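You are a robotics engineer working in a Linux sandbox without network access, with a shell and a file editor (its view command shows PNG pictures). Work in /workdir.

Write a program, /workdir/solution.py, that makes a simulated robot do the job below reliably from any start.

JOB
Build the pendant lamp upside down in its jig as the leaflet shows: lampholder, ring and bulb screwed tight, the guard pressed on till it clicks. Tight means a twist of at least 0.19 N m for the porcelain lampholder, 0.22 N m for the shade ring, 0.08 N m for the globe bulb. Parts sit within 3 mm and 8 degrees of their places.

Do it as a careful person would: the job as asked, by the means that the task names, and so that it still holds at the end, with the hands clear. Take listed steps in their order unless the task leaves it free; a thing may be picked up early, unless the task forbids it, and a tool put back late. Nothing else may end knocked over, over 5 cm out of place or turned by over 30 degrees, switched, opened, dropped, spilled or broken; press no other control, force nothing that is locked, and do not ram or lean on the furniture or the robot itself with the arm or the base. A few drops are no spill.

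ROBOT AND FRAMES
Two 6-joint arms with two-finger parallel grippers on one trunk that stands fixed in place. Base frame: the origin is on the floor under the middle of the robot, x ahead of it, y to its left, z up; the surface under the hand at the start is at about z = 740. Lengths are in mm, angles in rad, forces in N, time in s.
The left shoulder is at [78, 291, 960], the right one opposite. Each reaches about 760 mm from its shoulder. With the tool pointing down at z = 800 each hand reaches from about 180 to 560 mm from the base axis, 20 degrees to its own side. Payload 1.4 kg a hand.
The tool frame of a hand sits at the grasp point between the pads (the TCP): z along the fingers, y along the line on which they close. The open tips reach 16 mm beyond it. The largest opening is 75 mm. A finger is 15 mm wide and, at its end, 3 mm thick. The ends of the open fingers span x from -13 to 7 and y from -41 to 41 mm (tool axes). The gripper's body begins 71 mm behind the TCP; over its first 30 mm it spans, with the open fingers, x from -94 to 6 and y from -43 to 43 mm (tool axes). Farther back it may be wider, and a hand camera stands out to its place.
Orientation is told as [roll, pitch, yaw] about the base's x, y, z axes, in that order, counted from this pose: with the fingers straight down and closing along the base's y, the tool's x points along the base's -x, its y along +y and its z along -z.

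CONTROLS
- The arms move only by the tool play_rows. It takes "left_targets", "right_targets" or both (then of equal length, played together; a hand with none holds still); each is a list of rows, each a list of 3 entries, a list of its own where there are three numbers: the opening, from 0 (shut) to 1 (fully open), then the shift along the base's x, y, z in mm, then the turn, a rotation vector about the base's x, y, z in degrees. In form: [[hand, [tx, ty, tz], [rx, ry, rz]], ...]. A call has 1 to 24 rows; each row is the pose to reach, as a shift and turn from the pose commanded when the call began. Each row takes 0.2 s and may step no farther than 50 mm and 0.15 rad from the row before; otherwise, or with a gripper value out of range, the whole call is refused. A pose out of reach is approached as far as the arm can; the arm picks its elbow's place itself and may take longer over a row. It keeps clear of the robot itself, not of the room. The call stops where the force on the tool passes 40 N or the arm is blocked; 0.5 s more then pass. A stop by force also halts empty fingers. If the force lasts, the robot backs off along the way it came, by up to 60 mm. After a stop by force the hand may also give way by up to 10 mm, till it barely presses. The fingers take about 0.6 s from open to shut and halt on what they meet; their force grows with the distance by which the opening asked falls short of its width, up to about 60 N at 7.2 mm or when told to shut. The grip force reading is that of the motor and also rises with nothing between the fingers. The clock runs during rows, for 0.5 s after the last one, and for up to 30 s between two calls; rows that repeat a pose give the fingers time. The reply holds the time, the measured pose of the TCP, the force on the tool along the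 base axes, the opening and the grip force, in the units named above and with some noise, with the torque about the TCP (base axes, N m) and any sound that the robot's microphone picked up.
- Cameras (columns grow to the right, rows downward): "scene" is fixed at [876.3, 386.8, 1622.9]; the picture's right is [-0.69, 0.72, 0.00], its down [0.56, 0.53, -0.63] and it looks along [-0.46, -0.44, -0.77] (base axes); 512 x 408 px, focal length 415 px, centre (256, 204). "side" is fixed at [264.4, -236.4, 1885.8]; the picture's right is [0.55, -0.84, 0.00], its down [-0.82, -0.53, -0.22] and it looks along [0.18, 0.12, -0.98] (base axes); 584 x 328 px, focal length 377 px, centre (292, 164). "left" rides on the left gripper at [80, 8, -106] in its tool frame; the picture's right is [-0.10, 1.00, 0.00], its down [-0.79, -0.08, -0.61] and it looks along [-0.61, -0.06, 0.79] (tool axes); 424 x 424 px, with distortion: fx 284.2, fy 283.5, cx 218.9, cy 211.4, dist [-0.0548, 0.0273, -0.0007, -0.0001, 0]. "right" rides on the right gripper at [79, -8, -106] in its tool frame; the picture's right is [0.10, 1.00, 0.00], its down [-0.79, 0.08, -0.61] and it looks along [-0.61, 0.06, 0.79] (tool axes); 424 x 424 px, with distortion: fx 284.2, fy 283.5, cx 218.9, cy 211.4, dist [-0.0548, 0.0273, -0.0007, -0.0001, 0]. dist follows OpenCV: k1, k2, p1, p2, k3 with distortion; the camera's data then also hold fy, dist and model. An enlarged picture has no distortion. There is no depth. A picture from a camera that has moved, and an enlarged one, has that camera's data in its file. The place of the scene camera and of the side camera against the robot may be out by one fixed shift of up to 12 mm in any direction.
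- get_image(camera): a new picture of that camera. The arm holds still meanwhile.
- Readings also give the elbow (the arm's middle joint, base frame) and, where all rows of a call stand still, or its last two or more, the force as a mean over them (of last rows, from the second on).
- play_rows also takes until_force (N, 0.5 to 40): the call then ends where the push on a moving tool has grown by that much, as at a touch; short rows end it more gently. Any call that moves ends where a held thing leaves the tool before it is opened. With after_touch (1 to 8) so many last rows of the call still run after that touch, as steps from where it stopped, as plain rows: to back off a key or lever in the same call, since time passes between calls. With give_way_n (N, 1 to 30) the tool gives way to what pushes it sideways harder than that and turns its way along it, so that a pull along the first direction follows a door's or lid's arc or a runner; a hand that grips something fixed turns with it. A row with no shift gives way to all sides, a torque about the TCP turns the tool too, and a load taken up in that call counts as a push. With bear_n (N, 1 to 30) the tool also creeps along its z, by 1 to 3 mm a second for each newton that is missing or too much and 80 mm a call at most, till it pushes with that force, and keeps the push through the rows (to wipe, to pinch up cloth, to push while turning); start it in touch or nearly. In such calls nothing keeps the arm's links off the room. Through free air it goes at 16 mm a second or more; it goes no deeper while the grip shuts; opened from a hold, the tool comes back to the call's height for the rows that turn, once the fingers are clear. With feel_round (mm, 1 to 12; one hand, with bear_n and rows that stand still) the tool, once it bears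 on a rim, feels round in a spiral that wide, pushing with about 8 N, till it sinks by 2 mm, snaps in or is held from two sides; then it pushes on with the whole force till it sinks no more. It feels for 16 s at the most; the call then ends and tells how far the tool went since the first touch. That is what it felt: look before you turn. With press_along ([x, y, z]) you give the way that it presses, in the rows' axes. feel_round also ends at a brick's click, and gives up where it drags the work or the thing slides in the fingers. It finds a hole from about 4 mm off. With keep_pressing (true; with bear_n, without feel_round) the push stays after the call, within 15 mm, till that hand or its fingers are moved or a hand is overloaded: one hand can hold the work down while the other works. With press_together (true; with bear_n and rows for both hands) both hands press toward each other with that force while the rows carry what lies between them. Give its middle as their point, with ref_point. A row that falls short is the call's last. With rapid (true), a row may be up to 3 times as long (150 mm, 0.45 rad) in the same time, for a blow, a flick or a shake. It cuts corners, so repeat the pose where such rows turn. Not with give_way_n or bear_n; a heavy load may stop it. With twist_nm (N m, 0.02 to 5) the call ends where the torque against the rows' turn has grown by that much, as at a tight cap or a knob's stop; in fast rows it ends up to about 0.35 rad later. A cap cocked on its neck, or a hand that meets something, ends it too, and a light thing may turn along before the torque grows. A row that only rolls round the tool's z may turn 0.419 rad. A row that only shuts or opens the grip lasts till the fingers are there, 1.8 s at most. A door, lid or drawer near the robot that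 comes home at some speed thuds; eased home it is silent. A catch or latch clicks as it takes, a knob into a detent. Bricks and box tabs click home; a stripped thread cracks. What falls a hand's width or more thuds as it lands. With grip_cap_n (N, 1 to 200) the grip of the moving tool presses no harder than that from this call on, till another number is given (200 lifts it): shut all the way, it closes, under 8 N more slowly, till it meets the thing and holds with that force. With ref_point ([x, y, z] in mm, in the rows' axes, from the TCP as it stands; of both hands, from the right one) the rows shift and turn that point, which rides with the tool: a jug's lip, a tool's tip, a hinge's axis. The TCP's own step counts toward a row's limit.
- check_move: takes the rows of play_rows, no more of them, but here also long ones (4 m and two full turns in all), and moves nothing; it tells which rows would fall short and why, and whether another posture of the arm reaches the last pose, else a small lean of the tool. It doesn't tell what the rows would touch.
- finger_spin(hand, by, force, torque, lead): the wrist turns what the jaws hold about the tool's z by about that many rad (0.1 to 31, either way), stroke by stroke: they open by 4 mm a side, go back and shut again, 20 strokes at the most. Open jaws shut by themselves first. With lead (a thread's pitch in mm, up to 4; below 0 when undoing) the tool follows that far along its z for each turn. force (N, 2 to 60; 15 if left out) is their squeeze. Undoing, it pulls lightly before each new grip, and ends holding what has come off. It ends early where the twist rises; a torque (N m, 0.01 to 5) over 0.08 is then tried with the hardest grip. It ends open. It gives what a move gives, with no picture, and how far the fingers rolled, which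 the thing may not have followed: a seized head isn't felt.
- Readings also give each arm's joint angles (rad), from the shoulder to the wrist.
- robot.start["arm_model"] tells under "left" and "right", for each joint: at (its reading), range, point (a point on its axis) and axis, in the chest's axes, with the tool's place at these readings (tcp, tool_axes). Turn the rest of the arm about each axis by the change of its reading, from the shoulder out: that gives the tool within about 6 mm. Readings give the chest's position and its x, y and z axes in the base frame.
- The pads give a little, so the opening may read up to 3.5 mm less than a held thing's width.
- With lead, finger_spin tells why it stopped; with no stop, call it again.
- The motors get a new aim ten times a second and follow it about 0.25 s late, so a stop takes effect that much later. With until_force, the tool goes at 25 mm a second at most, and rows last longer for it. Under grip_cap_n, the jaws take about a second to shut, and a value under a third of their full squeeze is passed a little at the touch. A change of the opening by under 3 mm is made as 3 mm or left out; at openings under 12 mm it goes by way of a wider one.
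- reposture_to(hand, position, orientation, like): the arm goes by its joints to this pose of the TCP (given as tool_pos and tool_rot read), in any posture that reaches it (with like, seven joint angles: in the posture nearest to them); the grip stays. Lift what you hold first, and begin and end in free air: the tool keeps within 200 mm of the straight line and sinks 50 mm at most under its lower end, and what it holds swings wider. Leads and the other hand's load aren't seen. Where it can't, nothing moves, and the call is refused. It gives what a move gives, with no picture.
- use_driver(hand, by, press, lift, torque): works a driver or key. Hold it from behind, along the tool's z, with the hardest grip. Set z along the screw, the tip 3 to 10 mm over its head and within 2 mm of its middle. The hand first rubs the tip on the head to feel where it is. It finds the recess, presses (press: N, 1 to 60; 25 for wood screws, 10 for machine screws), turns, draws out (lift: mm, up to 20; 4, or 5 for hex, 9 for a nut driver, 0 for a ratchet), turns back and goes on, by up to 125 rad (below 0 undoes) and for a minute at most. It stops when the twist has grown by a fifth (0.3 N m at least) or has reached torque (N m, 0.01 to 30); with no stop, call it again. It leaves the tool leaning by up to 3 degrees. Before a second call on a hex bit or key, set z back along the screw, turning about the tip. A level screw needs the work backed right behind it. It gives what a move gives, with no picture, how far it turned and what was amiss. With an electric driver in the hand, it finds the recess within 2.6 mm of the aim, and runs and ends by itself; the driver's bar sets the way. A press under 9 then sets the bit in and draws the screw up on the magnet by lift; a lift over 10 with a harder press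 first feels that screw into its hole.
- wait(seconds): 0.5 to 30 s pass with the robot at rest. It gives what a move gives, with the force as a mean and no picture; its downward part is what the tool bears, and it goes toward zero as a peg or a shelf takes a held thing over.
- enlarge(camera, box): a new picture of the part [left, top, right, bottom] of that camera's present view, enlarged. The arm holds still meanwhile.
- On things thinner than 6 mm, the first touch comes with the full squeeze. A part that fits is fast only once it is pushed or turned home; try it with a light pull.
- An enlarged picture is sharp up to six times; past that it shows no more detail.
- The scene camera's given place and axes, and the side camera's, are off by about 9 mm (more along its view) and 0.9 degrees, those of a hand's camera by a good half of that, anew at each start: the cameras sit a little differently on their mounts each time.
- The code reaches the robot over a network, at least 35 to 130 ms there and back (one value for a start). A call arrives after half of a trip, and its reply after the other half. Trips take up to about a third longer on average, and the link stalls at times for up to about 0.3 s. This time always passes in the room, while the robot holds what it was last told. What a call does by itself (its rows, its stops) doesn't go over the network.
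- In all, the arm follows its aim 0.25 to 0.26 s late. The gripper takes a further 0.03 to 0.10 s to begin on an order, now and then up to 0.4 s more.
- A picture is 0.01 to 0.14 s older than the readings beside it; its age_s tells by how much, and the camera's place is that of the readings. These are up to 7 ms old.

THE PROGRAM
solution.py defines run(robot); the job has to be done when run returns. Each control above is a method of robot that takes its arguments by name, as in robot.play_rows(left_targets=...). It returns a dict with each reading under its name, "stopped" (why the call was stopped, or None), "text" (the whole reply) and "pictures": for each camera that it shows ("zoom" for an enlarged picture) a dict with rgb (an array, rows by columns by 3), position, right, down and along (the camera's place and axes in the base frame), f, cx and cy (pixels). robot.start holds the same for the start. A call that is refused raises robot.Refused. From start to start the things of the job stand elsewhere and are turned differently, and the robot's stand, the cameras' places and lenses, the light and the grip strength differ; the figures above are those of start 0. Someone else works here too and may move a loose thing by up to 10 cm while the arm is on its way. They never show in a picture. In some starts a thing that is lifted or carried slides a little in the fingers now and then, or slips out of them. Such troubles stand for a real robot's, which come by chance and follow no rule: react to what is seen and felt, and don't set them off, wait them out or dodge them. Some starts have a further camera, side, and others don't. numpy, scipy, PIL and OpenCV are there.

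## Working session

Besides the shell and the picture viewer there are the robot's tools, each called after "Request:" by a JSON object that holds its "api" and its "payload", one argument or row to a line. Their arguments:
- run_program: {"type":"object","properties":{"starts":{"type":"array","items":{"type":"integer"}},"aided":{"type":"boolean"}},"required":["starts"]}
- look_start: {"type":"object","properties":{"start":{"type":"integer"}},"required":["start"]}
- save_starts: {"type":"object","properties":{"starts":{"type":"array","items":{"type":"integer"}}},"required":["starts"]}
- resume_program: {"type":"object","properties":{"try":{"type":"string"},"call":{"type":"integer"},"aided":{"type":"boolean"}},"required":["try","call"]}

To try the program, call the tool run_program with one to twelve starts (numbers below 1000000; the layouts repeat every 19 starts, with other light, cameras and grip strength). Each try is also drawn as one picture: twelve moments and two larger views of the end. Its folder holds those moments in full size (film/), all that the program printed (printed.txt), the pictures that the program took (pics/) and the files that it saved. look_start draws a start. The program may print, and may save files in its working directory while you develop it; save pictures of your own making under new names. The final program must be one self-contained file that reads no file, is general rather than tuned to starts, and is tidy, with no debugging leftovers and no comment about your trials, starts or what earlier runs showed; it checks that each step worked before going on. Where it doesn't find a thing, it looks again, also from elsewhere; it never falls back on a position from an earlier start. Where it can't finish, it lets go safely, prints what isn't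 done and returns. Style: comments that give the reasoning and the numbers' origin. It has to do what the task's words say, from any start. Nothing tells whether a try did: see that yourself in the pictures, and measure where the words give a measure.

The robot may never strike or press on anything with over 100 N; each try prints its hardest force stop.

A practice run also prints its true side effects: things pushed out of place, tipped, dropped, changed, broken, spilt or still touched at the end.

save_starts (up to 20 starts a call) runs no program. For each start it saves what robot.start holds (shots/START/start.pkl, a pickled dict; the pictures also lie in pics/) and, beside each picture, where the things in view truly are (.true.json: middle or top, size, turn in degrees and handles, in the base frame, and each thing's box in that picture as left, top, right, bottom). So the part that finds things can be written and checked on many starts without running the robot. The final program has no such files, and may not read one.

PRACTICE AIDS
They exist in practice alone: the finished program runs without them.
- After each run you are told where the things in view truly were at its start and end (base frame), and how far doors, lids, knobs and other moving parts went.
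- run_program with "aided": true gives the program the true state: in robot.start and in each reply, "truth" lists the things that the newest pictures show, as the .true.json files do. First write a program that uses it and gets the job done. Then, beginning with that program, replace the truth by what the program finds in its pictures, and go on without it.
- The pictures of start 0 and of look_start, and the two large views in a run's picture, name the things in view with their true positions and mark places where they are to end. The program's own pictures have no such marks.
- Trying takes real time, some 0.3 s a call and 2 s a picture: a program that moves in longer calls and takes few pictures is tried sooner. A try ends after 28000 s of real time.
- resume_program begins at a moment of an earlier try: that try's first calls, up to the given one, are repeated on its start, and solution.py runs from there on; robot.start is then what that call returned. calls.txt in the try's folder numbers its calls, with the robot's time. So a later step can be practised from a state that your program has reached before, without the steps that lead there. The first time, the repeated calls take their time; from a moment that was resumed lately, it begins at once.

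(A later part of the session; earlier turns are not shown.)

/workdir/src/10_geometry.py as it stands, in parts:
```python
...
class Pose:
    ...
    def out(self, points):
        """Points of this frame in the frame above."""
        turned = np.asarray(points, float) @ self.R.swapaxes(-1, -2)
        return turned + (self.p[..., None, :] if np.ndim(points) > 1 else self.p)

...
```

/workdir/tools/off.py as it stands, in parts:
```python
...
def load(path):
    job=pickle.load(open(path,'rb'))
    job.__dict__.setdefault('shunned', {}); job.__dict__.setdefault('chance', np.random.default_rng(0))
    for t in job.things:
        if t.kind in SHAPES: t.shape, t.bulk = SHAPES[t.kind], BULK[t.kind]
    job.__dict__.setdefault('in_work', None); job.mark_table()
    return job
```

Request:
{"api": "run_program", "payload": {
  "starts": [103,104,105,106,107,108]
}}

```text
start 103: the program ran to its end; ended at 1405 s after 600 calls; force stops 0; side effects: none; picture: runs/063_start103/film.png
truly, at the start (base frame, mm): socket cup middle [378.0, 128.0, 770.0], turned -60.0 degrees; shade gasket middle [389.0, -434.0, 744.0], turned -63.0 degrees; dome shade middle [624.0, -96.0, 777.0], turned -106.0 degrees; shade gasket middle [391.0, -341.0, 744.0], turned -140.0 degrees; porcelain lampholder middle [432.0, 228.0, 769.0], turned -165.0 degrees; shade ring middle [399.0, -579.0, 747.0], turned -92.0 degrees; globe bulb middle [367.0, -184.0, 759.0], turned 98.0 degrees; wire guard middle [592.0, -605.0, 771.0], turned -23.0 degrees; parts block middle [405.0, -20.0, 755.0], turned -90.0 degrees
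truly, at the end (base frame, mm): socket cup middle [560.0, -270.0, 792.0], turned 146.0 degrees; shade gasket middle [560.0, -270.0, 842.0], turned -67.0 degrees; dome shade middle [559.0, -270.0, 873.0], turned -110.0 degrees; shade gasket middle [560.0, -270.0, 831.0], turned -142.0 degrees; porcelain lampholder middle [560.0, -270.0, 835.0], turned 81.0 degrees; shade ring middle [560.0, -270.0, 853.0], turned -99.0 degrees; globe bulb middle [560.0, -270.0, 883.0], turned 132.0 degrees; wire guard middle [559.0, -270.0, 934.0], turned -3.0 degrees
Setback: the lampholder has slipped out of the fingers.
Setback: the guard isn't where it was.
Setback: the guard has slipped out of the fingers.
The lamp is built.

start 104: the program ran to its end; ended at 449 s after 176 calls; force stops 0; side effects: none; picture: runs/063_start104/film.png
truly, at the start (base frame, mm): socket cup middle [412.0, 139.0, 770.0], turned -174.0 degrees; shade gasket middle [686.0, -288.0, 744.0], turned -94.0 degrees; dome shade middle [564.0, -16.0, 777.0], turned -4.0 degrees; shade gasket middle [404.0, -478.0, 744.0], turned -120.0 degrees; porcelain lampholder middle [501.0, 237.0, 769.0], turned -49.0 degrees; shade ring middle [417.0, -637.0, 747.0], turned -109.0 degrees; globe bulb middle [409.0, -265.0, 759.0], turned 104.0 degrees; wire guard middle [633.0, -531.0, 771.0], turned 88.0 degrees; oak floor sample middle [400.0, 770.0, 748.0], turned -98.0 degrees
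truly, at the end (base frame, mm): socket cup middle [782.0, 21.0, 767.0], turned 146.0 degrees; shade gasket middle [686.0, -288.0, 744.0], turned -94.0 degrees; dome shade middle [564.0, -16.0, 777.0], turned -4.0 degrees; shade gasket middle [404.0, -478.0, 744.0], turned -120.0 degrees; porcelain lampholder middle [501.0, 237.0, 769.0], turned -49.0 degrees; shade ring middle [417.0, -637.0, 747.0], turned -109.0 degrees; globe bulb middle [409.0, -265.0, 759.0], turned 104.0 degrees; wire guard middle [633.0, -531.0, 771.0], turned 88.0 degrees; oak floor sample middle [400.0, 770.0, 748.0], turned -98.0 degrees
Setback: the cup has slipped out of the fingers.
Setback: no hand can take the cup where it has to go.
Setback: no hand can take the cup where it has to go.
Setback: no hand can take the cup where it has to go.
Setback: no hand can take the cup where it has to go.
Setback: no hand can take the cup where it has to go.
Giving up: the cup couldn't be fitted. Not done: cup, lampholder, gasket, shade, gasket, ring, bulb, guard

start 105: the program ran to its end; ended at 1360 s after 598 calls; force stops 0; side effects: none; picture: runs/063_start105/film.png
truly, at the start (base frame, mm): socket cup middle [402.0, -207.0, 770.0], turned 44.0 degrees; shade gasket middle [335.0, -264.0, 744.0], turned -72.0 degrees; dome shade middle [594.0, 83.0, 777.0], turned -19.0 degrees; shade gasket middle [347.0, -403.0, 744.0], turned -127.0 degrees; porcelain lampholder middle [329.0, 190.0, 769.0], turned 6.0 degrees; shade ring middle [359.0, -625.0, 747.0], turned -92.0 degrees; globe bulb middle [624.0, -147.0, 759.0], turned 136.0 degrees; wire guard middle [552.0, -409.0, 771.0], turned -122.0 degrees; parts block middle [355.0, 30.0, 755.0], turned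 -90.0 degrees
truly, at the end (base frame, mm): socket cup middle [510.0, -220.0, 792.0], turned 25.0 degrees; shade gasket middle [509.0, -220.0, 831.0], turned -70.0 degrees; dome shade middle [510.0, -220.0, 873.0], turned 28.0 degrees; shade gasket middle [510.0, -221.0, 842.0], turned -130.0 degrees; porcelain lampholder middle [510.0, -220.0, 835.0], turned -148.0 degrees; shade ring middle [510.0, -220.0, 853.0], turned -98.0 degrees; globe bulb middle [510.0, -220.0, 883.0], turned 151.0 degrees; wire guard middle [510.0, -220.0, 934.0], turned -121.0 degrees
The lamp is built.

start 106: the program ran to its end; ended at 1253 s after 544 calls; force stops 0; side effects: none; picture: runs/063_start106/film.png
truly, at the start (base frame, mm): socket cup middle [360.0, -223.0, 770.0], turned -165.0 degrees; shade gasket middle [430.0, -334.0, 744.0], turned -151.0 degrees; dome shade middle [612.0, -83.0, 777.0], turned -91.0 degrees; shade gasket middle [403.0, -487.0, 744.0], turned -76.0 degrees; porcelain lampholder middle [439.0, 158.0, 769.0], turned -115.0 degrees; shade ring middle [382.0, -659.0, 747.0], turned -67.0 degrees; globe bulb middle [438.0, -259.0, 759.0], turned 165.0 degrees; wire guard middle [592.0, -525.0, 771.0], turned -75.0 degrees; parts block middle [405.0, -20.0, 755.0], turned -90.0 degrees
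truly, at the end (base frame, mm): socket cup middle [560.0, -270.0, 792.0], turned 146.0 degrees; shade gasket middle [559.0, -270.0, 831.0], turned 153.0 degrees; dome shade middle [559.0, -271.0, 873.0], turned -142.0 degrees; shade gasket middle [559.0, -270.0, 842.0], turned -35.0 degrees; porcelain lampholder middle [560.0, -270.0, 835.0], turned 142.0 degrees; shade ring middle [560.0, -270.0, 853.0], turned -76.0 degrees; globe bulb middle [560.0, -270.0, 883.0], turned 117.0 degrees; wire guard middle [559.0, -271.0, 934.0], turned -74.0 degrees; oak floor sample middle [400.0, 770.0, 748.0], turned -98.0 degrees
The lamp is built.

start 107: the program ran to its end; ended at 1319 s after 588 calls; force stops 0; side effects: none; picture: runs/063_start107/film.png
truly, at the start (base frame, mm): socket cup middle [352.0, -325.0, 770.0], turned -137.0 degrees; shade gasket middle [568.0, -319.0, 744.0], turned 119.0 degrees; dome shade middle [611.0, 88.0, 777.0], turned -7.0 degrees; shade gasket middle [306.0, -433.0, 744.0], turned -114.0 degrees; porcelain lampholder middle [359.0, 186.0, 769.0], turned 113.0 degrees; shade ring middle [306.0, -693.0, 747.0], turned -107.0 degrees; globe bulb middle [549.0, -211.0, 759.0], turned -149.0 degrees; wire guard middle [509.0, -541.0, 771.0], turned 146.0 degrees; parts block middle [305.0, -20.0, 755.0], turned -90.0 degrees
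truly, at the end (base frame, mm): socket cup middle [460.0, -270.0, 792.0], turned -155.0 degrees; shade gasket middle [460.0, -271.0, 831.0], turned 82.0 degrees; dome shade middle [460.0, -271.0, 873.0], turned -118.0 degrees; shade gasket middle [460.0, -271.0, 842.0], turned -123.0 degrees; porcelain lampholder middle [460.0, -270.0, 835.0], turned -31.0 degrees; shade ring middle [460.0, -270.0, 853.0], turned -112.0 degrees; globe bulb middle [460.0, -270.0, 883.0], turned 140.0 degrees; wire guard middle [460.0, -271.0, 934.0], turned 146.0 degrees
truly, parts that move: brown mailer right inner wall turns from 90 (shut) to 0 (open) degrees: 0 at the start, 0 to 0 on the way, 0 at the end
The lamp is built.

start 108: the program ran to its end; ended at 1315 s after 580 calls; force stops 0; side effects: none; picture: runs/063_start108/film.png
truly, at the start (base frame, mm): socket cup middle [405.0, -219.0, 770.0], turned 153.0 degrees; shade gasket middle [243.0, -243.0, 744.0], turned 136.0 degrees; dome shade middle [695.0, -153.0, 777.0], turned -65.0 degrees; shade gasket middle [211.0, -339.0, 744.0], turned 114.0 degrees; porcelain lampholder middle [602.0, 13.0, 769.0], turned -85.0 degrees; shade ring middle [53.0, -479.0, 747.0], turned -118.0 degrees; globe bulb middle [594.0, -320.0, 759.0], turned -24.0 degrees; wire guard middle [170.0, -601.0, 771.0], turned -128.0 degrees; parts block middle [414.0, -88.0, 755.0], turned -135.0 degrees
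truly, at the end (base frame, mm): socket cup middle [347.0, -375.0, 792.0], turned 100.0 degrees; shade gasket middle [346.0, -375.0, 842.0], turned 67.0 degrees; dome shade middle [346.0, -375.0, 873.0], turned 11.0 degrees; shade gasket middle [347.0, -375.0, 831.0], turned 39.0 degrees; porcelain lampholder middle [347.0, -375.0, 835.0], turned -122.0 degrees; shade ring middle [347.0, -375.0, 853.0], turned -108.0 degrees; globe bulb middle [347.0, -375.0, 883.0], turned 119.0 degrees; wire guard middle [346.0, -375.0, 934.0], turned -148.0 degrees; lamp leaflet middle [603.0, -599.0, 873.0], turned -141.0 degrees
The lamp is built.
```

```bash
cd /workdir; python3 - <<'E'
L=[l.split() for l in open('runs/063_start104/calls.txt')]
t0=0; out=[]
for l in L:
    t=float(l[1]); out.append(f"{l[0]}:{'E' if l[3]=='enlarge' else f'{t-t0:.1f}'}"); t0=t
print(' '.join(out[105:]))
E
ls runs/063_start104/pics | grep png | tail -22 | tr '\n' ' '; cat tools/mont.py
```

```text
106:3.6 107:E 108:5.1 109:3.7 110:E 111:4.6 112:2.6 113:E 114:3.6 115:E 116:4.4 117:E 118:5.1 119:E 120:2.1 121:E 122:1.5 123:1.2 124:1.4 125:1.5 126:2.0 127:E 128:2.1 129:1.6 130:2.8 131:3.5 132:3.4 133:4.5 134:E 135:4.7 136:3.2 137:E 138:6.0 139:E 140:6.7 141:E 142:5.9 143:E 144:6.7 145:4.0 146:E 147:3.8 148:E 149:3.2 150:E 151:1.7 152:E 153:6.6 154:4.4 155:E 156:6.5 157:4.3 158:E 159:4.5 160:4.3 161:E 162:6.5 163:4.2 164:E 165:4.4 166:4.2 167:E 168:3.6 169:E 170:4.1 171:3.8 172:3.9 173:4.0 174:E 175:5.5 176:4.0
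142_zoom.png 144_zoom.png 146_zoom.png 149_zoom.png 151_zoom.png 157_zoom.png 165_zoom.png 169_zoom.png 171_zoom.png 173_zoom.png 176_zoom.png 179_zoom.png 181_zoom.png 183_zoom.png 186_zoom.png 189_zoom.png 193_zoom.png 196_zoom.png 199_zoom.png 203_zoom.png 205_zoom.png 211_zoom.png import cv2,numpy as np
def mont(ims,cols=4,out='/tmp/a.png',size=None,labels=None):
    o=[]
    for i,im in enumerate(ims):
        im=np.ascontiguousarray(im)
        if im.ndim==2: im=np.dstack([im]*3)
        im=im.astype(np.uint8)
        if size: im=cv2.resize(im,size,interpolation=cv2.INTER_AREA)
        im=im.copy()
        cv2.putText(im,str(labels[i] if labels else i),(4,16),0,0.5,(0,255,255),1)
        o.append(im)
    h=max(i.shape[0] for i in o); w=max(i.shape[1] for i in o)
    o=[cv2.copyMakeBorder(i,0,h-i.shape[0],0,w-i.shape[1],cv2.BORDER_CONSTANT) for i in o]
    while len(o)%cols: o.append(o[0]*0)
    cv2.imwrite(out,np.vstack([np.hstack(o[j:j+cols]) for j in range(0,len(o),cols)]))
```

View /workdir/runs/063_start104/film.png

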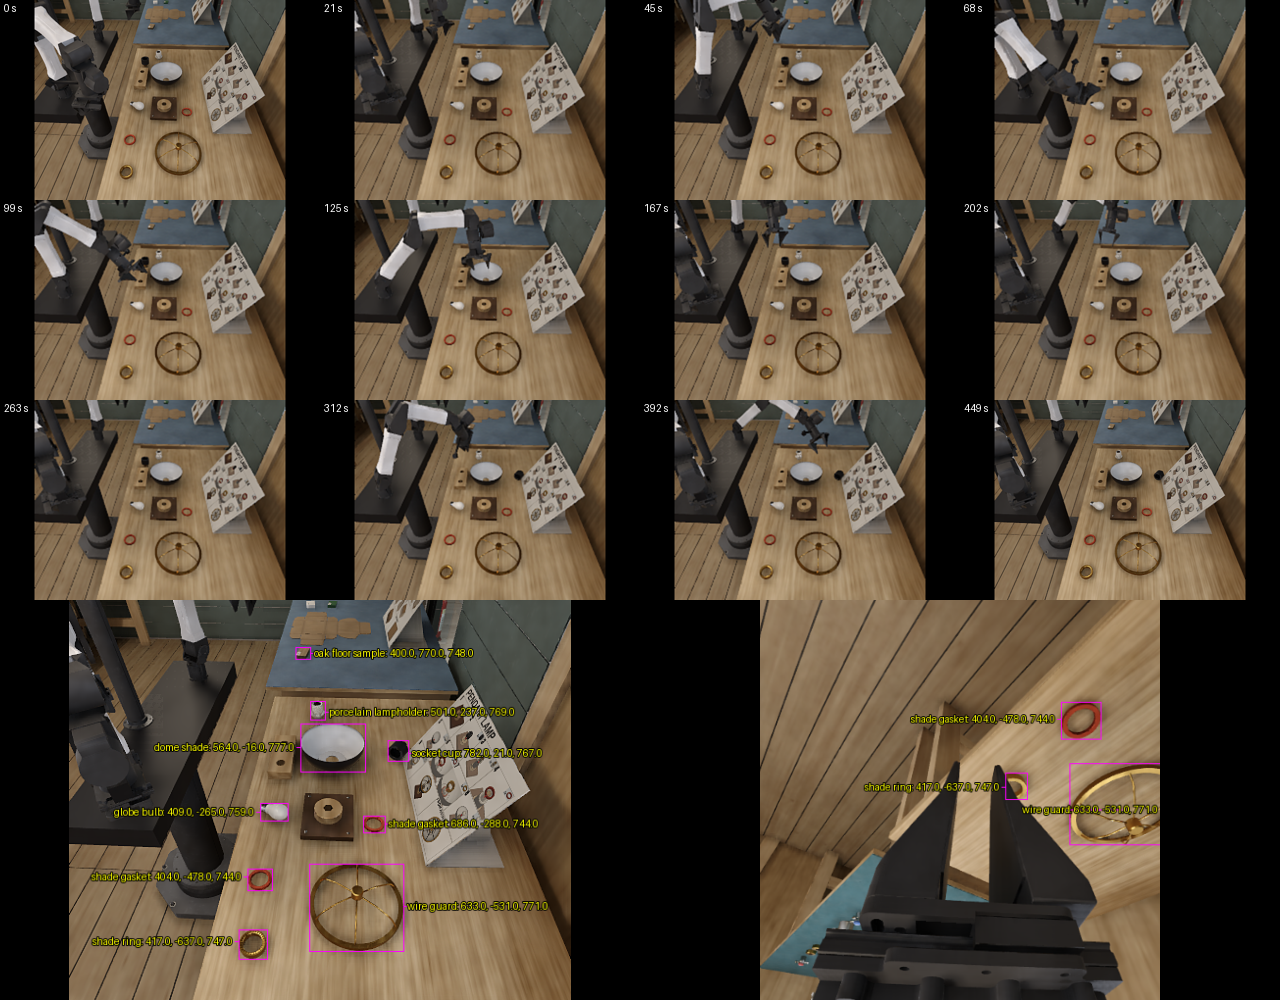

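```bash
cd /workdir && cat > solution.py <<'E'
def cup(r):
    for t in r.get("truth") or []:
        if "cup" in t["name"]:
            return {k: v for k, v in t.items() if k in ("middle", "size", "turn")}


def run(robot):
    s = robot.start
    print(s["t"], s["stopped"], "|", s.get("heard"), "|", s["right_tool_pos"], s["right_tool_rot"], s["right_width"], s["left_tool_pos"])
    for k in range(12):
        r = robot.get_image(camera="scene")
        print(s["t"], cup(r))
        s = robot.wait(seconds=0.5)
E
python3 -c "
import json;d=json.load(open('/workdir/shots/9/pics/000_scene.true.json'));print(str(d)[:600])"
```

```text
{'time_s': 0.0, 'things': [{'name': 'socket cup', 'centre': [412.0, 139.0, 770.0], 'size': [54.0, 54.0, 60.0], 'yaw': -174.0, 'tilt': 0, 'foot_top_z': [740.0, 800.0], 'box': [153, 118, 174, 142]}, {'name': 'shade gasket', 'centre': [686.0, -288.0, 744.0], 'size': [56.0, 56.0, 8.0], 'yaw': -94.0, 'tilt': 0, 'foot_top_z': [740.0, 748.0], 'box': [316, 183, 339, 200]}, {'name': 'dome shade', 'centre': [564.0, -16.0, 777.0], 'size': [200.0, 200.0, 75.0], 'yaw': -4.0, 'tilt': 0, 'foot_top_z': [740.0, 815.0], 'box': [198, 112, 271, 163]}, {'name': 'shade gasket', 'centre': [404.0, -478.0, 744.0], 'si
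```

Request:
{"api": "resume_program", "payload": {
  "try": "063_start104",
  "call": 128,
  "aided": true
}}

```text
start 104: the program ran to its end; ended at 321 s after 24 calls; force stops 0; side effects: none; picture: runs/064_start104/film.png
truly, at the start (base frame, mm): socket cup middle [412.0, 139.0, 770.0], turned -174.0 degrees; shade gasket middle [686.0, -288.0, 744.0], turned -94.0 degrees; dome shade middle [564.0, -16.0, 777.0], turned -4.0 degrees; shade gasket middle [404.0, -478.0, 744.0], turned -120.0 degrees; porcelain lampholder middle [501.0, 237.0, 769.0], turned -49.0 degrees; shade ring middle [417.0, -637.0, 747.0], turned -109.0 degrees; globe bulb middle [409.0, -265.0, 759.0], turned 104.0 degrees; wire guard middle [633.0, -531.0, 771.0], turned 88.0 degrees; oak floor sample middle [400.0, 770.0, 748.0], turned -98.0 degrees
truly, at the end (base frame, mm): socket cup middle [782.0, 21.0, 767.0], turned 146.0 degrees; shade gasket middle [686.0, -288.0, 744.0], turned -94.0 degrees; dome shade middle [564.0, -16.0, 777.0], turned -4.0 degrees; shade gasket middle [404.0, -478.0, 744.0], turned -120.0 degrees; porcelain lampholder middle [501.0, 237.0, 769.0], turned -49.0 degrees; shade ring middle [417.0, -637.0, 747.0], turned -109.0 degrees; globe bulb middle [409.0, -265.0, 759.0], turned 104.0 degrees; wire guard middle [633.0, -531.0, 771.0], turned 88.0 degrees; parts block middle [404.0, -21.0, 755.0], turned -90.0 degrees; oak floor sample middle [400.0, 770.0, 748.0], turned -98.0 degrees
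307.6 stopped in row 8 (right hand): the held thing left the tool; the commanded pose is now the measured one | None | [445.7, 55.6, 873.8] [-0.028, -0.702, 1.264] 0.0 [212.6, 514.6, 1019.5]
307.6 {'size': [54.0, 54.0, 60.0]}
308.8 {'size': [54.0, 54.0, 60.0]}
309.9 {'size': [54.0, 54.0, 60.0]}
311.0 {'size': [54.0, 54.0, 60.0]}
312.2 {'size': [54.0, 54.0, 60.0]}
313.3 {'size': [54.0, 54.0, 60.0]}
314.4 {'size': [54.0, 54.0, 60.0]}
315.5 {'size': [54.0, 54.0, 60.0]}
316.7 {'size': [54.0, 54.0, 60.0]}
317.8 {'size': [54.0, 54.0, 60.0]}
318.9 {'size': [54.0, 54.0, 60.0]}
320.0 {'size': [54.0, 54.0, 60.0]}
```

```bash
cd /workdir && sed -i 's/("middle", "size", "turn")/("centre", "yaw", "tilt")/; s/range(12)/range(7)/' solution.py
```

```text
(no output)
```

Request:
{"api": "resume_program", "payload": {
  "try": "063_start104",
  "call": 128,
  "aided": true
}}

```text
start 104: the program ran to its end; ended at 316 s after 14 calls; force stops 0; side effects: none; picture: runs/065_start104/film.png
truly, at the start (base frame, mm): socket cup middle [412.0, 139.0, 770.0], turned -174.0 degrees; shade gasket middle [686.0, -288.0, 744.0], turned -94.0 degrees; dome shade middle [564.0, -16.0, 777.0], turned -4.0 degrees; shade gasket middle [404.0, -478.0, 744.0], turned -120.0 degrees; porcelain lampholder middle [501.0, 237.0, 769.0], turned -49.0 degrees; shade ring middle [417.0, -637.0, 747.0], turned -109.0 degrees; globe bulb middle [409.0, -265.0, 759.0], turned 104.0 degrees; wire guard middle [633.0, -531.0, 771.0], turned 88.0 degrees; oak floor sample middle [400.0, 770.0, 748.0], turned -98.0 degrees
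truly, at the end (base frame, mm): socket cup middle [782.0, 21.0, 767.0], turned 146.0 degrees; shade gasket middle [686.0, -288.0, 744.0], turned -94.0 degrees; dome shade middle [564.0, -16.0, 777.0], turned -4.0 degrees; shade gasket middle [404.0, -478.0, 744.0], turned -120.0 degrees; porcelain lampholder middle [501.0, 237.0, 769.0], turned -49.0 degrees; shade ring middle [417.0, -637.0, 747.0], turned -109.0 degrees; globe bulb middle [409.0, -265.0, 759.0], turned 104.0 degrees; wire guard middle [633.0, -531.0, 771.0], turned 88.0 degrees; parts block middle [404.0, -21.0, 755.0], turned -90.0 degrees; oak floor sample middle [400.0, 770.0, 748.0], turned -98.0 degrees
307.6 stopped in row 8 (right hand): the held thing left the tool; the commanded pose is now the measured one | None | [445.7, 55.6, 873.8] [-0.028, -0.702, 1.264] 0.0 [212.6, 514.6, 1019.5]
307.6 {'centre': [655.0, 102.0, 768.0], 'yaw': -29.0, 'tilt': 90}
308.8 {'centre': [782.0, 21.0, 767.0], 'yaw': 146.0, 'tilt': 90}
309.9 {'centre': [782.0, 21.0, 767.0], 'yaw': 146.0, 'tilt': 90}
311.0 {'centre': [782.0, 21.0, 767.0], 'yaw': 146.0, 'tilt': 90}
312.1 {'centre': [782.0, 21.0, 767.0], 'yaw': 146.0, 'tilt': 90}
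313.3 {'centre': [782.0, 21.0, 767.0], 'yaw': 146.0, 'tilt': 90}
314.4 {'centre': [782.0, 21.0, 767.0], 'yaw': 146.0, 'tilt': 90}
```

```bash
cd /workdir && cp final_v1.py solution.py && md5sum solution.py
```

```text
0ce2e3d094005cacde15117f30f00023  solution.py
```

Request:
{"api": "run_program", "payload": {
  "starts": [109,110,111,112,113,114,115]
}}

```text
start 109: the program ran to its end; ended at 1360 s after 578 calls; force stops 0; side effects: none; picture: runs/066_start109/film.png
truly, at the start (base frame, mm): socket cup middle [380.0, -299.0, 770.0], turned -19.0 degrees; shade gasket middle [530.0, -540.0, 744.0], turned 134.0 degrees; dome shade middle [742.0, -155.0, 777.0], turned -58.0 degrees; shade gasket middle [407.0, -203.0, 744.0], turned 90.0 degrees; porcelain lampholder middle [679.0, 39.0, 769.0], turned -98.0 degrees; shade ring middle [350.0, -398.0, 747.0], turned 84.0 degrees; globe bulb middle [520.0, -239.0, 759.0], turned 0.0 degrees; wire guard middle [291.0, -636.0, 771.0], turned -144.0 degrees; parts block middle [555.0, -88.0, 755.0], turned -135.0 degrees
truly, at the end (base frame, mm): socket cup middle [488.0, -375.0, 792.0], turned -80.0 degrees; shade gasket middle [487.0, -374.0, 831.0], turned 105.0 degrees; dome shade middle [487.0, -375.0, 873.0], turned -48.0 degrees; shade gasket middle [489.0, -374.0, 842.0], turned 71.0 degrees; porcelain lampholder middle [488.0, -375.0, 835.0], turned -132.0 degrees; shade ring middle [488.0, -375.0, 853.0], turned -141.0 degrees; globe bulb middle [488.0, -375.0, 883.0], turned -164.0 degrees; wire guard middle [487.0, -375.0, 934.0], turned -143.0 degrees
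The lamp is built.

start 110: the program ran to its end; ended at 1337 s after 569 calls; force stops 0; side effects: none; picture: runs/066_start110/film.png
truly, at the start (base frame, mm): socket cup middle [545.0, 171.0, 770.0], turned 117.0 degrees; shade gasket middle [671.0, -348.0, 744.0], turned -24.0 degrees; dome shade middle [570.0, 8.0, 777.0], turned -83.0 degrees; shade gasket middle [561.0, -388.0, 744.0], turned 86.0 degrees; porcelain lampholder middle [397.0, 194.0, 769.0], turned -11.0 degrees; shade ring middle [390.0, -596.0, 747.0], turned -75.0 degrees; globe bulb middle [446.0, -330.0, 759.0], turned -165.0 degrees; wire guard middle [566.0, -570.0, 771.0], turned -83.0 degrees; parts block middle [405.0, -20.0, 755.0], turned -90.0 degrees
truly, at the end (base frame, mm): socket cup middle [560.0, -270.0, 792.0], turned 86.0 degrees; shade gasket middle [560.0, -270.0, 842.0], turned -91.0 degrees; dome shade middle [561.0, -270.0, 873.0], turned -134.0 degrees; shade gasket middle [560.0, -270.0, 831.0], turned 21.0 degrees; porcelain lampholder middle [560.0, -270.0, 835.0], turned -124.0 degrees; shade ring middle [560.0, -270.0, 853.0], turned -84.0 degrees; globe bulb middle [560.0, -270.0, 883.0], turned 141.0 degrees; wire guard middle [561.0, -270.0, 934.0], turned -82.0 degrees; oak floor sample middle [400.0, 770.0, 748.0], turned -98.0 degrees
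The lamp is built.

start 111: the program ran to its end; ended at 1333 s after 578 calls; force stops 0; side effects: none; picture: runs/066_start111/film.png
truly, at the start (base frame, mm): socket cup middle [347.0, -137.0, 770.0], turned 54.0 degrees; shade gasket middle [500.0, -388.0, 744.0], turned -35.0 degrees; dome shade middle [749.0, -63.0, 777.0], turned -130.0 degrees; shade gasket middle [383.0, -371.0, 744.0], turned 63.0 degrees; porcelain lampholder middle [748.0, 185.0, 769.0], turned -155.0 degrees; shade ring middle [334.0, -257.0, 747.0], turned 47.0 degrees; globe bulb middle [510.0, 18.0, 787.0], turned -146.0 degrees; wire guard middle [271.0, -528.0, 771.0], turned -53.0 degrees; parts block middle [552.0, 46.0, 755.0], turned -146.0 degrees
truly, at the end (base frame, mm): socket cup middle [488.0, -233.0, 792.0], turned -19.0 degrees; shade gasket middle [488.0, -234.0, 831.0], turned 67.0 degrees; dome shade middle [487.0, -233.0, 873.0], turned -132.0 degrees; shade gasket middle [488.0, -234.0, 842.0], turned 50.0 degrees; porcelain lampholder middle [488.0, -233.0, 835.0], turned 166.0 degrees; shade ring middle [488.0, -233.0, 853.0], turned 21.0 degrees; globe bulb middle [488.0, -233.0, 883.0], turned -171.0 degrees; wire guard middle [487.0, -233.0, 934.0], turned -52.0 degrees
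Setback: the cup isn't where it was.
Setback: the shade isn't where it was.
The lamp is built.

start 112: the program ran to its end; ended at 1438 s after 629 calls; force stops 0; side effects: none; picture: runs/066_start112/film.png
truly, at the start (base frame, mm): socket cup middle [542.0, 228.0, 770.0], turned -38.0 degrees; shade gasket middle [342.0, 87.0, 744.0], turned -5.0 degrees; dome shade middle [573.0, 478.0, 777.0], turned 111.0 degrees; shade gasket middle [354.0, -129.0, 744.0], turned -105.0 degrees; porcelain lampholder middle [345.0, 535.0, 769.0], turned -108.0 degrees; shade ring middle [327.0, -282.0, 747.0], turned -88.0 degrees; globe bulb middle [423.0, 253.0, 759.0], turned 142.0 degrees; wire guard middle [530.0, -156.0, 771.0], turned 170.0 degrees; parts block middle [355.0, 380.0, 755.0], turned -90.0 degrees
truly, at the end (base frame, mm): socket cup middle [510.0, 130.0, 792.0], turned 26.0 degrees; shade gasket middle [510.0, 130.0, 831.0], turned -13.0 degrees; dome shade middle [509.0, 130.0, 873.0], turned 33.0 degrees; shade gasket middle [510.0, 130.0, 842.0], turned -26.0 degrees; porcelain lampholder middle [510.0, 130.0, 835.0], turned -128.0 degrees; shade ring middle [510.0, 130.0, 853.0], turned -103.0 degrees; globe bulb middle [510.0, 130.0, 883.0], turned 166.0 degrees; wire guard middle [509.0, 130.0, 934.0], turned -126.0 degrees; parts block middle [355.0, 380.0, 755.0], turned -90.0 degrees
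Setback: the cup isn't where it was.
Setback: the lampholder has slipped out of the fingers.
Setback: the guard has slipped out of the fingers.
The lamp is built.

start 113: the program ran to its end; ended at 1279 s after 548 calls; force stops 0; side effects: none; picture: runs/066_start113/film.png
truly, at the start (base frame, mm): socket cup middle [348.0, -230.0, 770.0], turned 57.0 degrees; shade gasket middle [385.0, -312.0, 744.0], turned -1.0 degrees; dome shade middle [554.0, -96.0, 777.0], turned -15.0 degrees; shade gasket middle [346.0, -510.0, 744.0], turned -99.0 degrees; porcelain lampholder middle [485.0, 141.0, 769.0], turned 39.0 degrees; shade ring middle [364.0, -689.0, 747.0], turned -58.0 degrees; globe bulb middle [354.0, 146.0, 759.0], turned 130.0 degrees; wire guard middle [559.0, -627.0, 771.0], turned -16.0 degrees; parts block middle [355.0, -70.0, 755.0], turned -90.0 degrees
truly, at the end (base frame, mm): socket cup middle [510.0, -320.0, 792.0], turned 25.0 degrees; shade gasket middle [509.0, -321.0, 831.0], turned -16.0 degrees; dome shade middle [510.0, -321.0, 873.0], turned -80.0 degrees; shade gasket middle [510.0, -321.0, 842.0], turned -133.0 degrees; porcelain lampholder middle [510.0, -320.0, 835.0], turned -46.0 degrees; shade ring middle [510.0, -320.0, 853.0], turned -65.0 degrees; globe bulb middle [510.0, -320.0, 883.0], turned 142.0 degrees; wire guard middle [510.0, -321.0, 934.0], turned 25.0 degrees; oak floor sample middle [350.0, 720.0, 748.0], turned -98.0 degrees
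truly, parts that move: brown mailer right inner wall turns from 90 (shut) to 0 (open) degrees: 0 at the start, 0 to 0 on the way, 0 at the end; brown mailer right wall top turns from 90 (shut) to 0 (open) degrees: 0 at the start, 0 to 0 on the way, 0 at the end
Setback: the shade isn't where it was.
The lamp is built.

start 114: the program ran to its end; ended at 1401 s after 627 calls; force stops 0; side effects: none; picture: runs/066_start114/film.png
truly, at the start (base frame, mm): socket cup middle [639.0, -94.0, 770.0], turned 78.0 degrees; shade gasket middle [409.0, -232.0, 744.0], turned 119.0 degrees; dome shade middle [618.0, 181.0, 777.0], turned 174.0 degrees; shade gasket middle [363.0, -524.0, 744.0], turned -69.0 degrees; porcelain lampholder middle [445.0, 287.0, 769.0], turned 33.0 degrees; shade ring middle [354.0, -641.0, 747.0], turned -98.0 degrees; globe bulb middle [464.0, -32.0, 759.0], turned 37.0 degrees; wire guard middle [533.0, -555.0, 771.0], turned -175.0 degrees; parts block middle [355.0, 30.0, 755.0], turned -90.0 degrees
truly, at the end (base frame, mm): socket cup middle [510.0, -220.0, 792.0], turned 26.0 degrees; shade gasket middle [509.0, -220.0, 831.0], turned -161.0 degrees; dome shade middle [509.0, -220.0, 873.0], turned -118.0 degrees; shade gasket middle [510.0, -219.0, 842.0], turned -74.0 degrees; porcelain lampholder middle [510.0, -220.0, 835.0], turned -70.0 degrees; shade ring middle [510.0, -220.0, 853.0], turned -130.0 degrees; globe bulb middle [510.0, -220.0, 883.0], turned 131.0 degrees; wire guard middle [509.0, -220.0, 934.0], turned -174.0 degrees; oak floor sample middle [350.0, 820.0, 748.0], turned -98.0 degrees
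Setback: the shade isn't where it was.
The lamp is built.

start 115: the program ran to its end; ended at 1265 s after 549 calls; force stops 0; side effects: none; picture: runs/066_start115/film.png
truly, at the start (base frame, mm): socket cup middle [365.0, -221.0, 766.0], turned 130.0 degrees; shade gasket middle [512.0, -408.0, 744.0], turned -77.0 degrees; dome shade middle [602.0, 58.0, 777.0], turned 12.0 degrees; shade gasket middle [441.0, -219.0, 744.0], turned 62.0 degrees; porcelain lampholder middle [417.0, 157.0, 769.0], turned 41.0 degrees; shade ring middle [394.0, -568.0, 747.0], turned -100.0 degrees; globe bulb middle [526.0, -162.0, 759.0], turned 136.0 degrees; wire guard middle [580.0, -587.0, 771.0], turned -170.0 degrees; parts block middle [405.0, -20.0, 755.0], turned -90.0 degrees
truly, at the end (base frame, mm): socket cup middle [560.0, -270.0, 792.0], turned 86.0 degrees; shade gasket middle [560.0, -270.0, 842.0], turned -82.0 degrees; dome shade middle [560.0, -271.0, 873.0], turned -65.0 degrees; shade gasket middle [560.0, -269.0, 831.0], turned 59.0 degrees; porcelain lampholder middle [560.0, -270.0, 835.0], turned -83.0 degrees; shade ring middle [560.0, -270.0, 853.0], turned -107.0 degrees; globe bulb middle [560.0, -270.0, 883.0], turned -162.0 degrees; wire guard middle [560.0, -271.0, 934.0], turned -119.0 degrees; oak floor sample middle [400.0, 770.0, 748.0], turned -98.0 degrees
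Setback: the cup isn't where it was.
The lamp is built.
```

```bash
cd /workdir && md5sum solution.py final_v1.py
```

```text
0ce2e3d094005cacde15117f30f00023  solution.py
0ce2e3d094005cacde15117f30f00023  final_v1.py
```

Request:
{"api": "run_program", "payload": {
  "starts": [116,117,118,119,120,121,122]
}}

```text
start 116: the program ran to its end; ended at 1300 s after 574 calls; force stops 0; side effects: none; picture: runs/067_start116/film.png
truly, at the start (base frame, mm): socket cup middle [653.0, -22.0, 767.0], turned -48.0 degrees; shade gasket middle [311.0, -275.0, 744.0], turned -132.0 degrees; dome shade middle [632.0, -273.0, 777.0], turned 164.0 degrees; shade gasket middle [213.0, -396.0, 744.0], turned -102.0 degrees; porcelain lampholder middle [681.0, 33.0, 769.0], turned -160.0 degrees; shade ring middle [60.0, -581.0, 747.0], turned -145.0 degrees; globe bulb middle [395.0, -309.0, 759.0], turned 50.0 degrees; wire guard middle [272.0, -645.0, 771.0], turned -127.0 degrees; parts block middle [500.0, -110.0, 755.0], turned -133.0 degrees
truly, at the end (base frame, mm): socket cup middle [453.0, -410.0, 792.0], turned -140.0 degrees; shade gasket middle [452.0, -411.0, 831.0], turned -135.0 degrees; dome shade middle [453.0, -410.0, 873.0], turned -130.0 degrees; shade gasket middle [453.0, -410.0, 842.0], turned -142.0 degrees; porcelain lampholder middle [453.0, -410.0, 835.0], turned 176.0 degrees; shade ring middle [453.0, -410.0, 853.0], turned -96.0 degrees; globe bulb middle [453.0, -410.0, 883.0], turned 163.0 degrees; wire guard middle [453.0, -410.0, 934.0], turned -147.0 degrees
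The lamp is built.

start 117: the program ran to its end; ended at 1339 s after 586 calls; force stops 0; side effects: none; picture: runs/067_start117/film.png
truly, at the start (base frame, mm): socket cup middle [406.0, -269.0, 767.0], turned 9.0 degrees; shade gasket middle [490.0, -384.0, 744.0], turned 46.0 degrees; dome shade middle [652.0, 38.0, 777.0], turned -85.0 degrees; shade gasket middle [382.0, -182.0, 744.0], turned -74.0 degrees; porcelain lampholder middle [465.0, 210.0, 769.0], turned -125.0 degrees; shade ring middle [383.0, -561.0, 747.0], turned -110.0 degrees; globe bulb middle [541.0, -125.0, 759.0], turned 83.0 degrees; wire guard middle [564.0, -568.0, 771.0], turned -1.0 degrees; parts block middle [405.0, -20.0, 755.0], turned -90.0 degrees
truly, at the end (base frame, mm): socket cup middle [560.0, -270.0, 792.0], turned 86.0 degrees; shade gasket middle [560.0, -270.0, 831.0], turned 44.0 degrees; dome shade middle [559.0, -271.0, 873.0], turned -121.0 degrees; shade gasket middle [560.0, -270.0, 842.0], turned -72.0 degrees; porcelain lampholder middle [560.0, -270.0, 835.0], turned 151.0 degrees; shade ring middle [560.0, -270.0, 853.0], turned -117.0 degrees; globe bulb middle [560.0, -270.0, 883.0], turned 164.0 degrees; wire guard middle [559.0, -271.0, 934.0], turned 0.0 degrees
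The lamp is built.

start 118: the program ran to its end; ended at 1257 s after 571 calls; force stops 0; side effects: none; picture: runs/067_start118/film.png
truly, at the start (base frame, mm): socket cup middle [430.0, -299.0, 770.0], turned 46.0 degrees; shade gasket middle [660.0, -181.0, 744.0], turned 22.0 degrees; dome shade middle [600.0, -7.0, 777.0], turned 7.0 degrees; shade gasket middle [547.0, -388.0, 744.0], turned 55.0 degrees; porcelain lampholder middle [388.0, 274.0, 769.0], turned 16.0 degrees; shade ring middle [415.0, -627.0, 747.0], turned -102.0 degrees; globe bulb middle [452.0, -209.0, 759.0], turned -161.0 degrees; wire guard middle [617.0, -574.0, 771.0], turned -73.0 degrees; parts block middle [405.0, -20.0, 755.0], turned -90.0 degrees
truly, at the end (base frame, mm): socket cup middle [560.0, -270.0, 792.0], turned 26.0 degrees; shade gasket middle [560.0, -271.0, 842.0], turned 35.0 degrees; dome shade middle [560.0, -270.0, 873.0], turned 5.0 degrees; shade gasket middle [560.0, -270.0, 831.0], turned 50.0 degrees; porcelain lampholder middle [560.0, -270.0, 835.0], turned -107.0 degrees; shade ring middle [560.0, -270.0, 853.0], turned -112.0 degrees; globe bulb middle [560.0, -270.0, 883.0], turned 150.0 degrees; wire guard middle [560.0, -270.0, 934.0], turned -72.0 degrees; oak floor sample middle [400.0, 770.0, 748.0], turned -98.0 degrees
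The lamp is built.

start 119: the program ran to its end; ended at 1378 s after 599 calls; force stops 0; side effects: none; picture: runs/067_start119/film.png
truly, at the start (base frame, mm): socket cup middle [590.0, -250.0, 770.0], turned 7.0 degrees; shade gasket middle [373.0, -439.0, 744.0], turned 101.0 degrees; dome shade middle [759.0, -89.0, 777.0], turned 21.0 degrees; shade gasket middle [223.0, -389.0, 744.0], turned -168.0 degrees; porcelain lampholder middle [645.0, 88.0, 769.0], turned 18.0 degrees; shade ring middle [305.0, -331.0, 747.0], turned -55.0 degrees; globe bulb middle [399.0, -155.0, 759.0], turned 74.0 degrees; wire guard middle [268.0, -628.0, 771.0], turned -126.0 degrees; parts block middle [520.0, -53.0, 755.0], turned -135.0 degrees
truly, at the end (base frame, mm): socket cup middle [453.0, -339.0, 792.0], turned -19.0 degrees; shade gasket middle [452.0, -339.0, 831.0], turned 93.0 degrees; dome shade middle [452.0, -339.0, 873.0], turned -68.0 degrees; shade gasket middle [453.0, -340.0, 842.0], turned 145.0 degrees; porcelain lampholder middle [453.0, -339.0, 835.0], turned 3.0 degrees; shade ring middle [453.0, -339.0, 853.0], turned 156.0 degrees; globe bulb middle [453.0, -339.0, 883.0], turned 139.0 degrees; wire guard middle [452.0, -339.0, 934.0], turned -126.0 degrees
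The lamp is built.

start 120: the program ran to its end; ended at 1345 s after 602 calls; force stops 0; side effects: none; picture: runs/067_start120/film.png
truly, at the start (base frame, mm): socket cup middle [392.0, -250.0, 770.0], turned -166.0 degrees; shade gasket middle [487.0, -326.0, 744.0], turned 122.0 degrees; dome shade middle [606.0, 247.0, 777.0], turned -175.0 degrees; shade gasket middle [377.0, -365.0, 744.0], turned -93.0 degrees; porcelain lampholder middle [531.0, 53.0, 769.0], turned 131.0 degrees; shade ring middle [578.0, -340.0, 747.0], turned -108.0 degrees; globe bulb middle [471.0, -88.0, 760.0], turned 53.0 degrees; wire guard middle [629.0, -542.0, 771.0], turned 162.0 degrees; parts block middle [405.0, 80.0, 755.0], turned -90.0 degrees
truly, at the end (base frame, mm): socket cup middle [560.0, -170.0, 792.0], turned -153.0 degrees; dome shade middle [560.0, -170.0, 873.0], turned 105.0 degrees; shade gasket middle [559.0, -170.0, 842.0], turned -35.0 degrees; porcelain lampholder middle [560.0, -170.0, 835.0], turned 108.0 degrees; shade ring middle [560.0, -170.0, 853.0], turned 172.0 degrees; globe bulb middle [560.0, -170.0, 883.0], turned 120.0 degrees; wire guard middle [560.0, -170.0, 934.0], turned 165.0 degrees
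Setback: the shade isn't where it was.
The lamp is built.

start 121: the program ran to its end; ended at 1283 s after 580 calls; force stops 0; side effects: none; picture: runs/067_start121/film.png
truly, at the start (base frame, mm): socket cup middle [494.0, -301.0, 770.0], turned 47.0 degrees; shade gasket middle [356.0, -171.0, 744.0], turned 31.0 degrees; dome shade middle [713.0, -199.0, 777.0], turned 22.0 degrees; shade gasket middle [266.0, -307.0, 744.0], turned 6.0 degrees; porcelain lampholder middle [627.0, -17.0, 769.0], turned -26.0 degrees; shade ring middle [61.0, -494.0, 747.0], turned -97.0 degrees; globe bulb middle [537.0, -441.0, 759.0], turned -82.0 degrees; wire guard middle [250.0, -594.0, 771.0], turned -155.0 degrees; parts block middle [484.0, -88.0, 755.0], turned -135.0 degrees
truly, at the end (base frame, mm): socket cup middle [417.0, -375.0, 792.0], turned 40.0 degrees; shade gasket middle [417.0, -374.0, 842.0], turned 27.0 degrees; dome shade middle [416.0, -375.0, 873.0], turned 101.0 degrees; shade gasket middle [418.0, -375.0, 831.0], turned -42.0 degrees; porcelain lampholder middle [417.0, -375.0, 835.0], turned -71.0 degrees; shade ring middle [417.0, -375.0, 853.0], turned 97.0 degrees; globe bulb middle [417.0, -375.0, 883.0], turned 117.0 degrees; wire guard middle [416.0, -375.0, 934.0], turned -154.0 degrees
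Setback: the guard isn't where it was.
The lamp is built.

start 122: the program ran to its end; ended at 1246 s after 543 calls; force stops 0; side effects: none; picture: runs/067_start122/film.png
truly, at the start (base frame, mm): socket cup middle [378.0, 128.0, 770.0], turned -60.0 degrees; shade gasket middle [389.0, -434.0, 744.0], turned -63.0 degrees; dome shade middle [624.0, -96.0, 777.0], turned -106.0 degrees; shade gasket middle [391.0, -341.0, 744.0], turned -140.0 degrees; porcelain lampholder middle [432.0, 228.0, 769.0], turned -165.0 degrees; shade ring middle [399.0, -579.0, 747.0], turned -92.0 degrees; globe bulb middle [367.0, -184.0, 759.0], turned 98.0 degrees; wire guard middle [592.0, -605.0, 771.0], turned -23.0 degrees; parts block middle [405.0, -20.0, 755.0], turned -90.0 degrees
truly, at the end (base frame, mm): socket cup middle [560.0, -270.0, 792.0], turned 146.0 degrees; shade gasket middle [560.0, -269.0, 842.0], turned -67.0 degrees; dome shade middle [560.0, -269.0, 873.0], turned -111.0 degrees; shade gasket middle [560.0, -270.0, 831.0], turned -141.0 degrees; porcelain lampholder middle [560.0, -270.0, 835.0], turned 81.0 degrees; shade ring middle [560.0, -270.0, 853.0], turned -102.0 degrees; globe bulb middle [560.0, -270.0, 883.0], turned 131.0 degrees; wire guard middle [560.0, -269.0, 934.0], turned -22.0 degrees; oak floor sample middle [400.0, 770.0, 748.0], turned -98.0 degrees
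The lamp is built.
```

View /workdir/runs/067_start120/film.png

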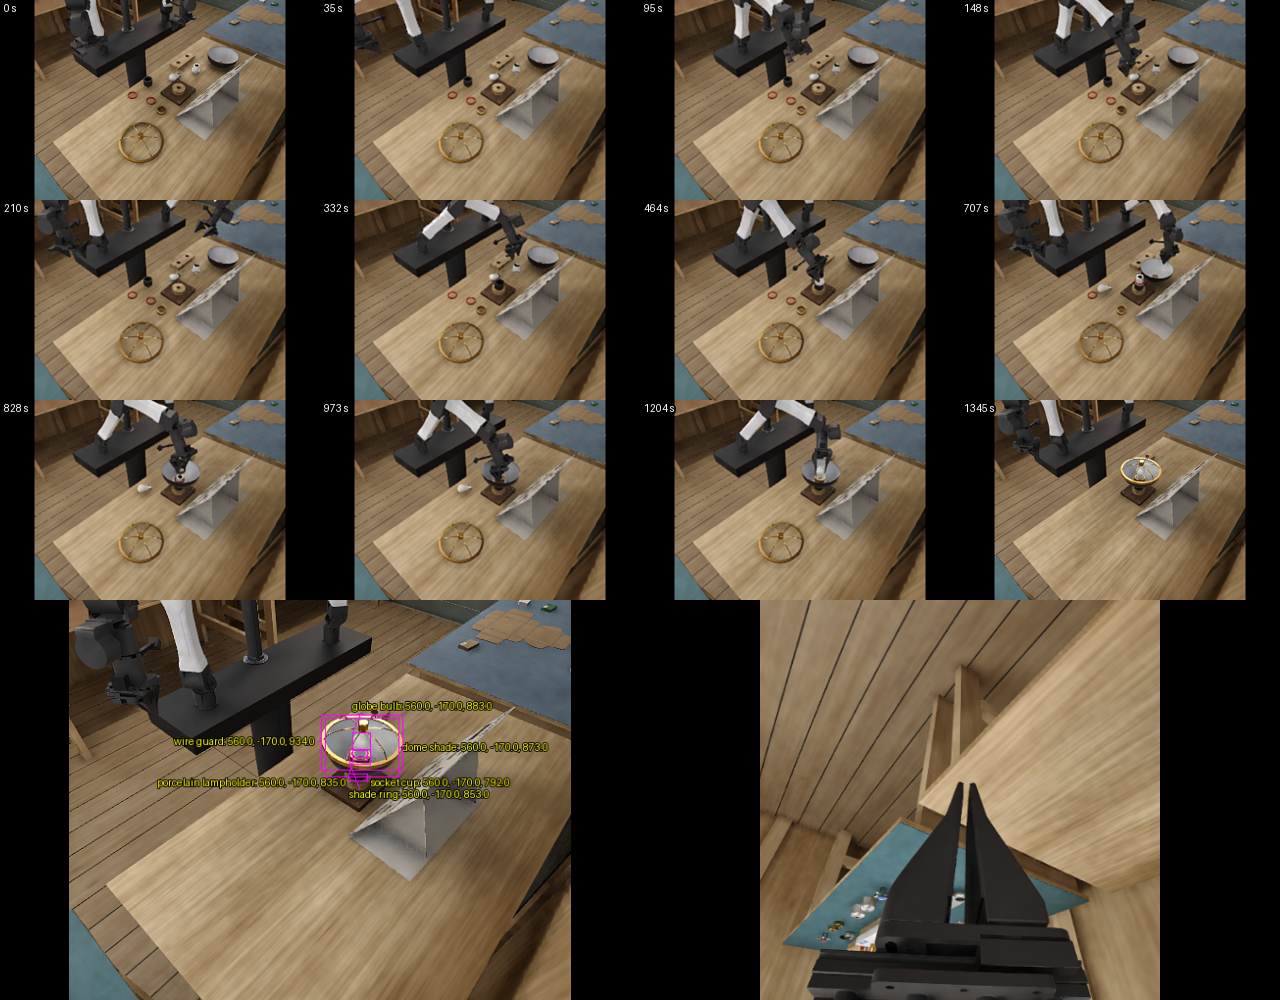

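```bash
cd /workdir; cmp solution.py runs/067_start122/solution.py && echo "solution.py = file last run"; grep -c 'debug\|pickle\|open(' solution.py; for d in runs/055_* runs/056_* runs/063_* runs/066_* runs/067_*; do tail -1 $d/printed.txt; done | sort | uniq -c; grep -H 'slipped\|slid' runs/0{55,56,63,66,67}_*/printed.txt; grep -l "isn't where" runs/0{55,56,63,66,67}_*/printed.txt | wc -l
```

```text
solution.py = file last run
0
      1 Giving up: the cup couldn't be fitted. Not done: cup, lampholder, gasket, shade, gasket, ring, bulb, guard
     32 The lamp is built.
runs/056_start102/printed.txt:Setback: the shade has slid 12 mm in the fingers.
runs/063_start103/printed.txt:Setback: the lampholder has slipped out of the fingers.
runs/063_start103/printed.txt:Setback: the guard has slipped out of the fingers.
runs/063_start104/printed.txt:Setback: the cup has slipped out of the fingers.
runs/066_start112/printed.txt:Setback: the lampholder has slipped out of the fingers.
runs/066_start112/printed.txt:Setback: the guard has slipped out of the fingers.
14
```

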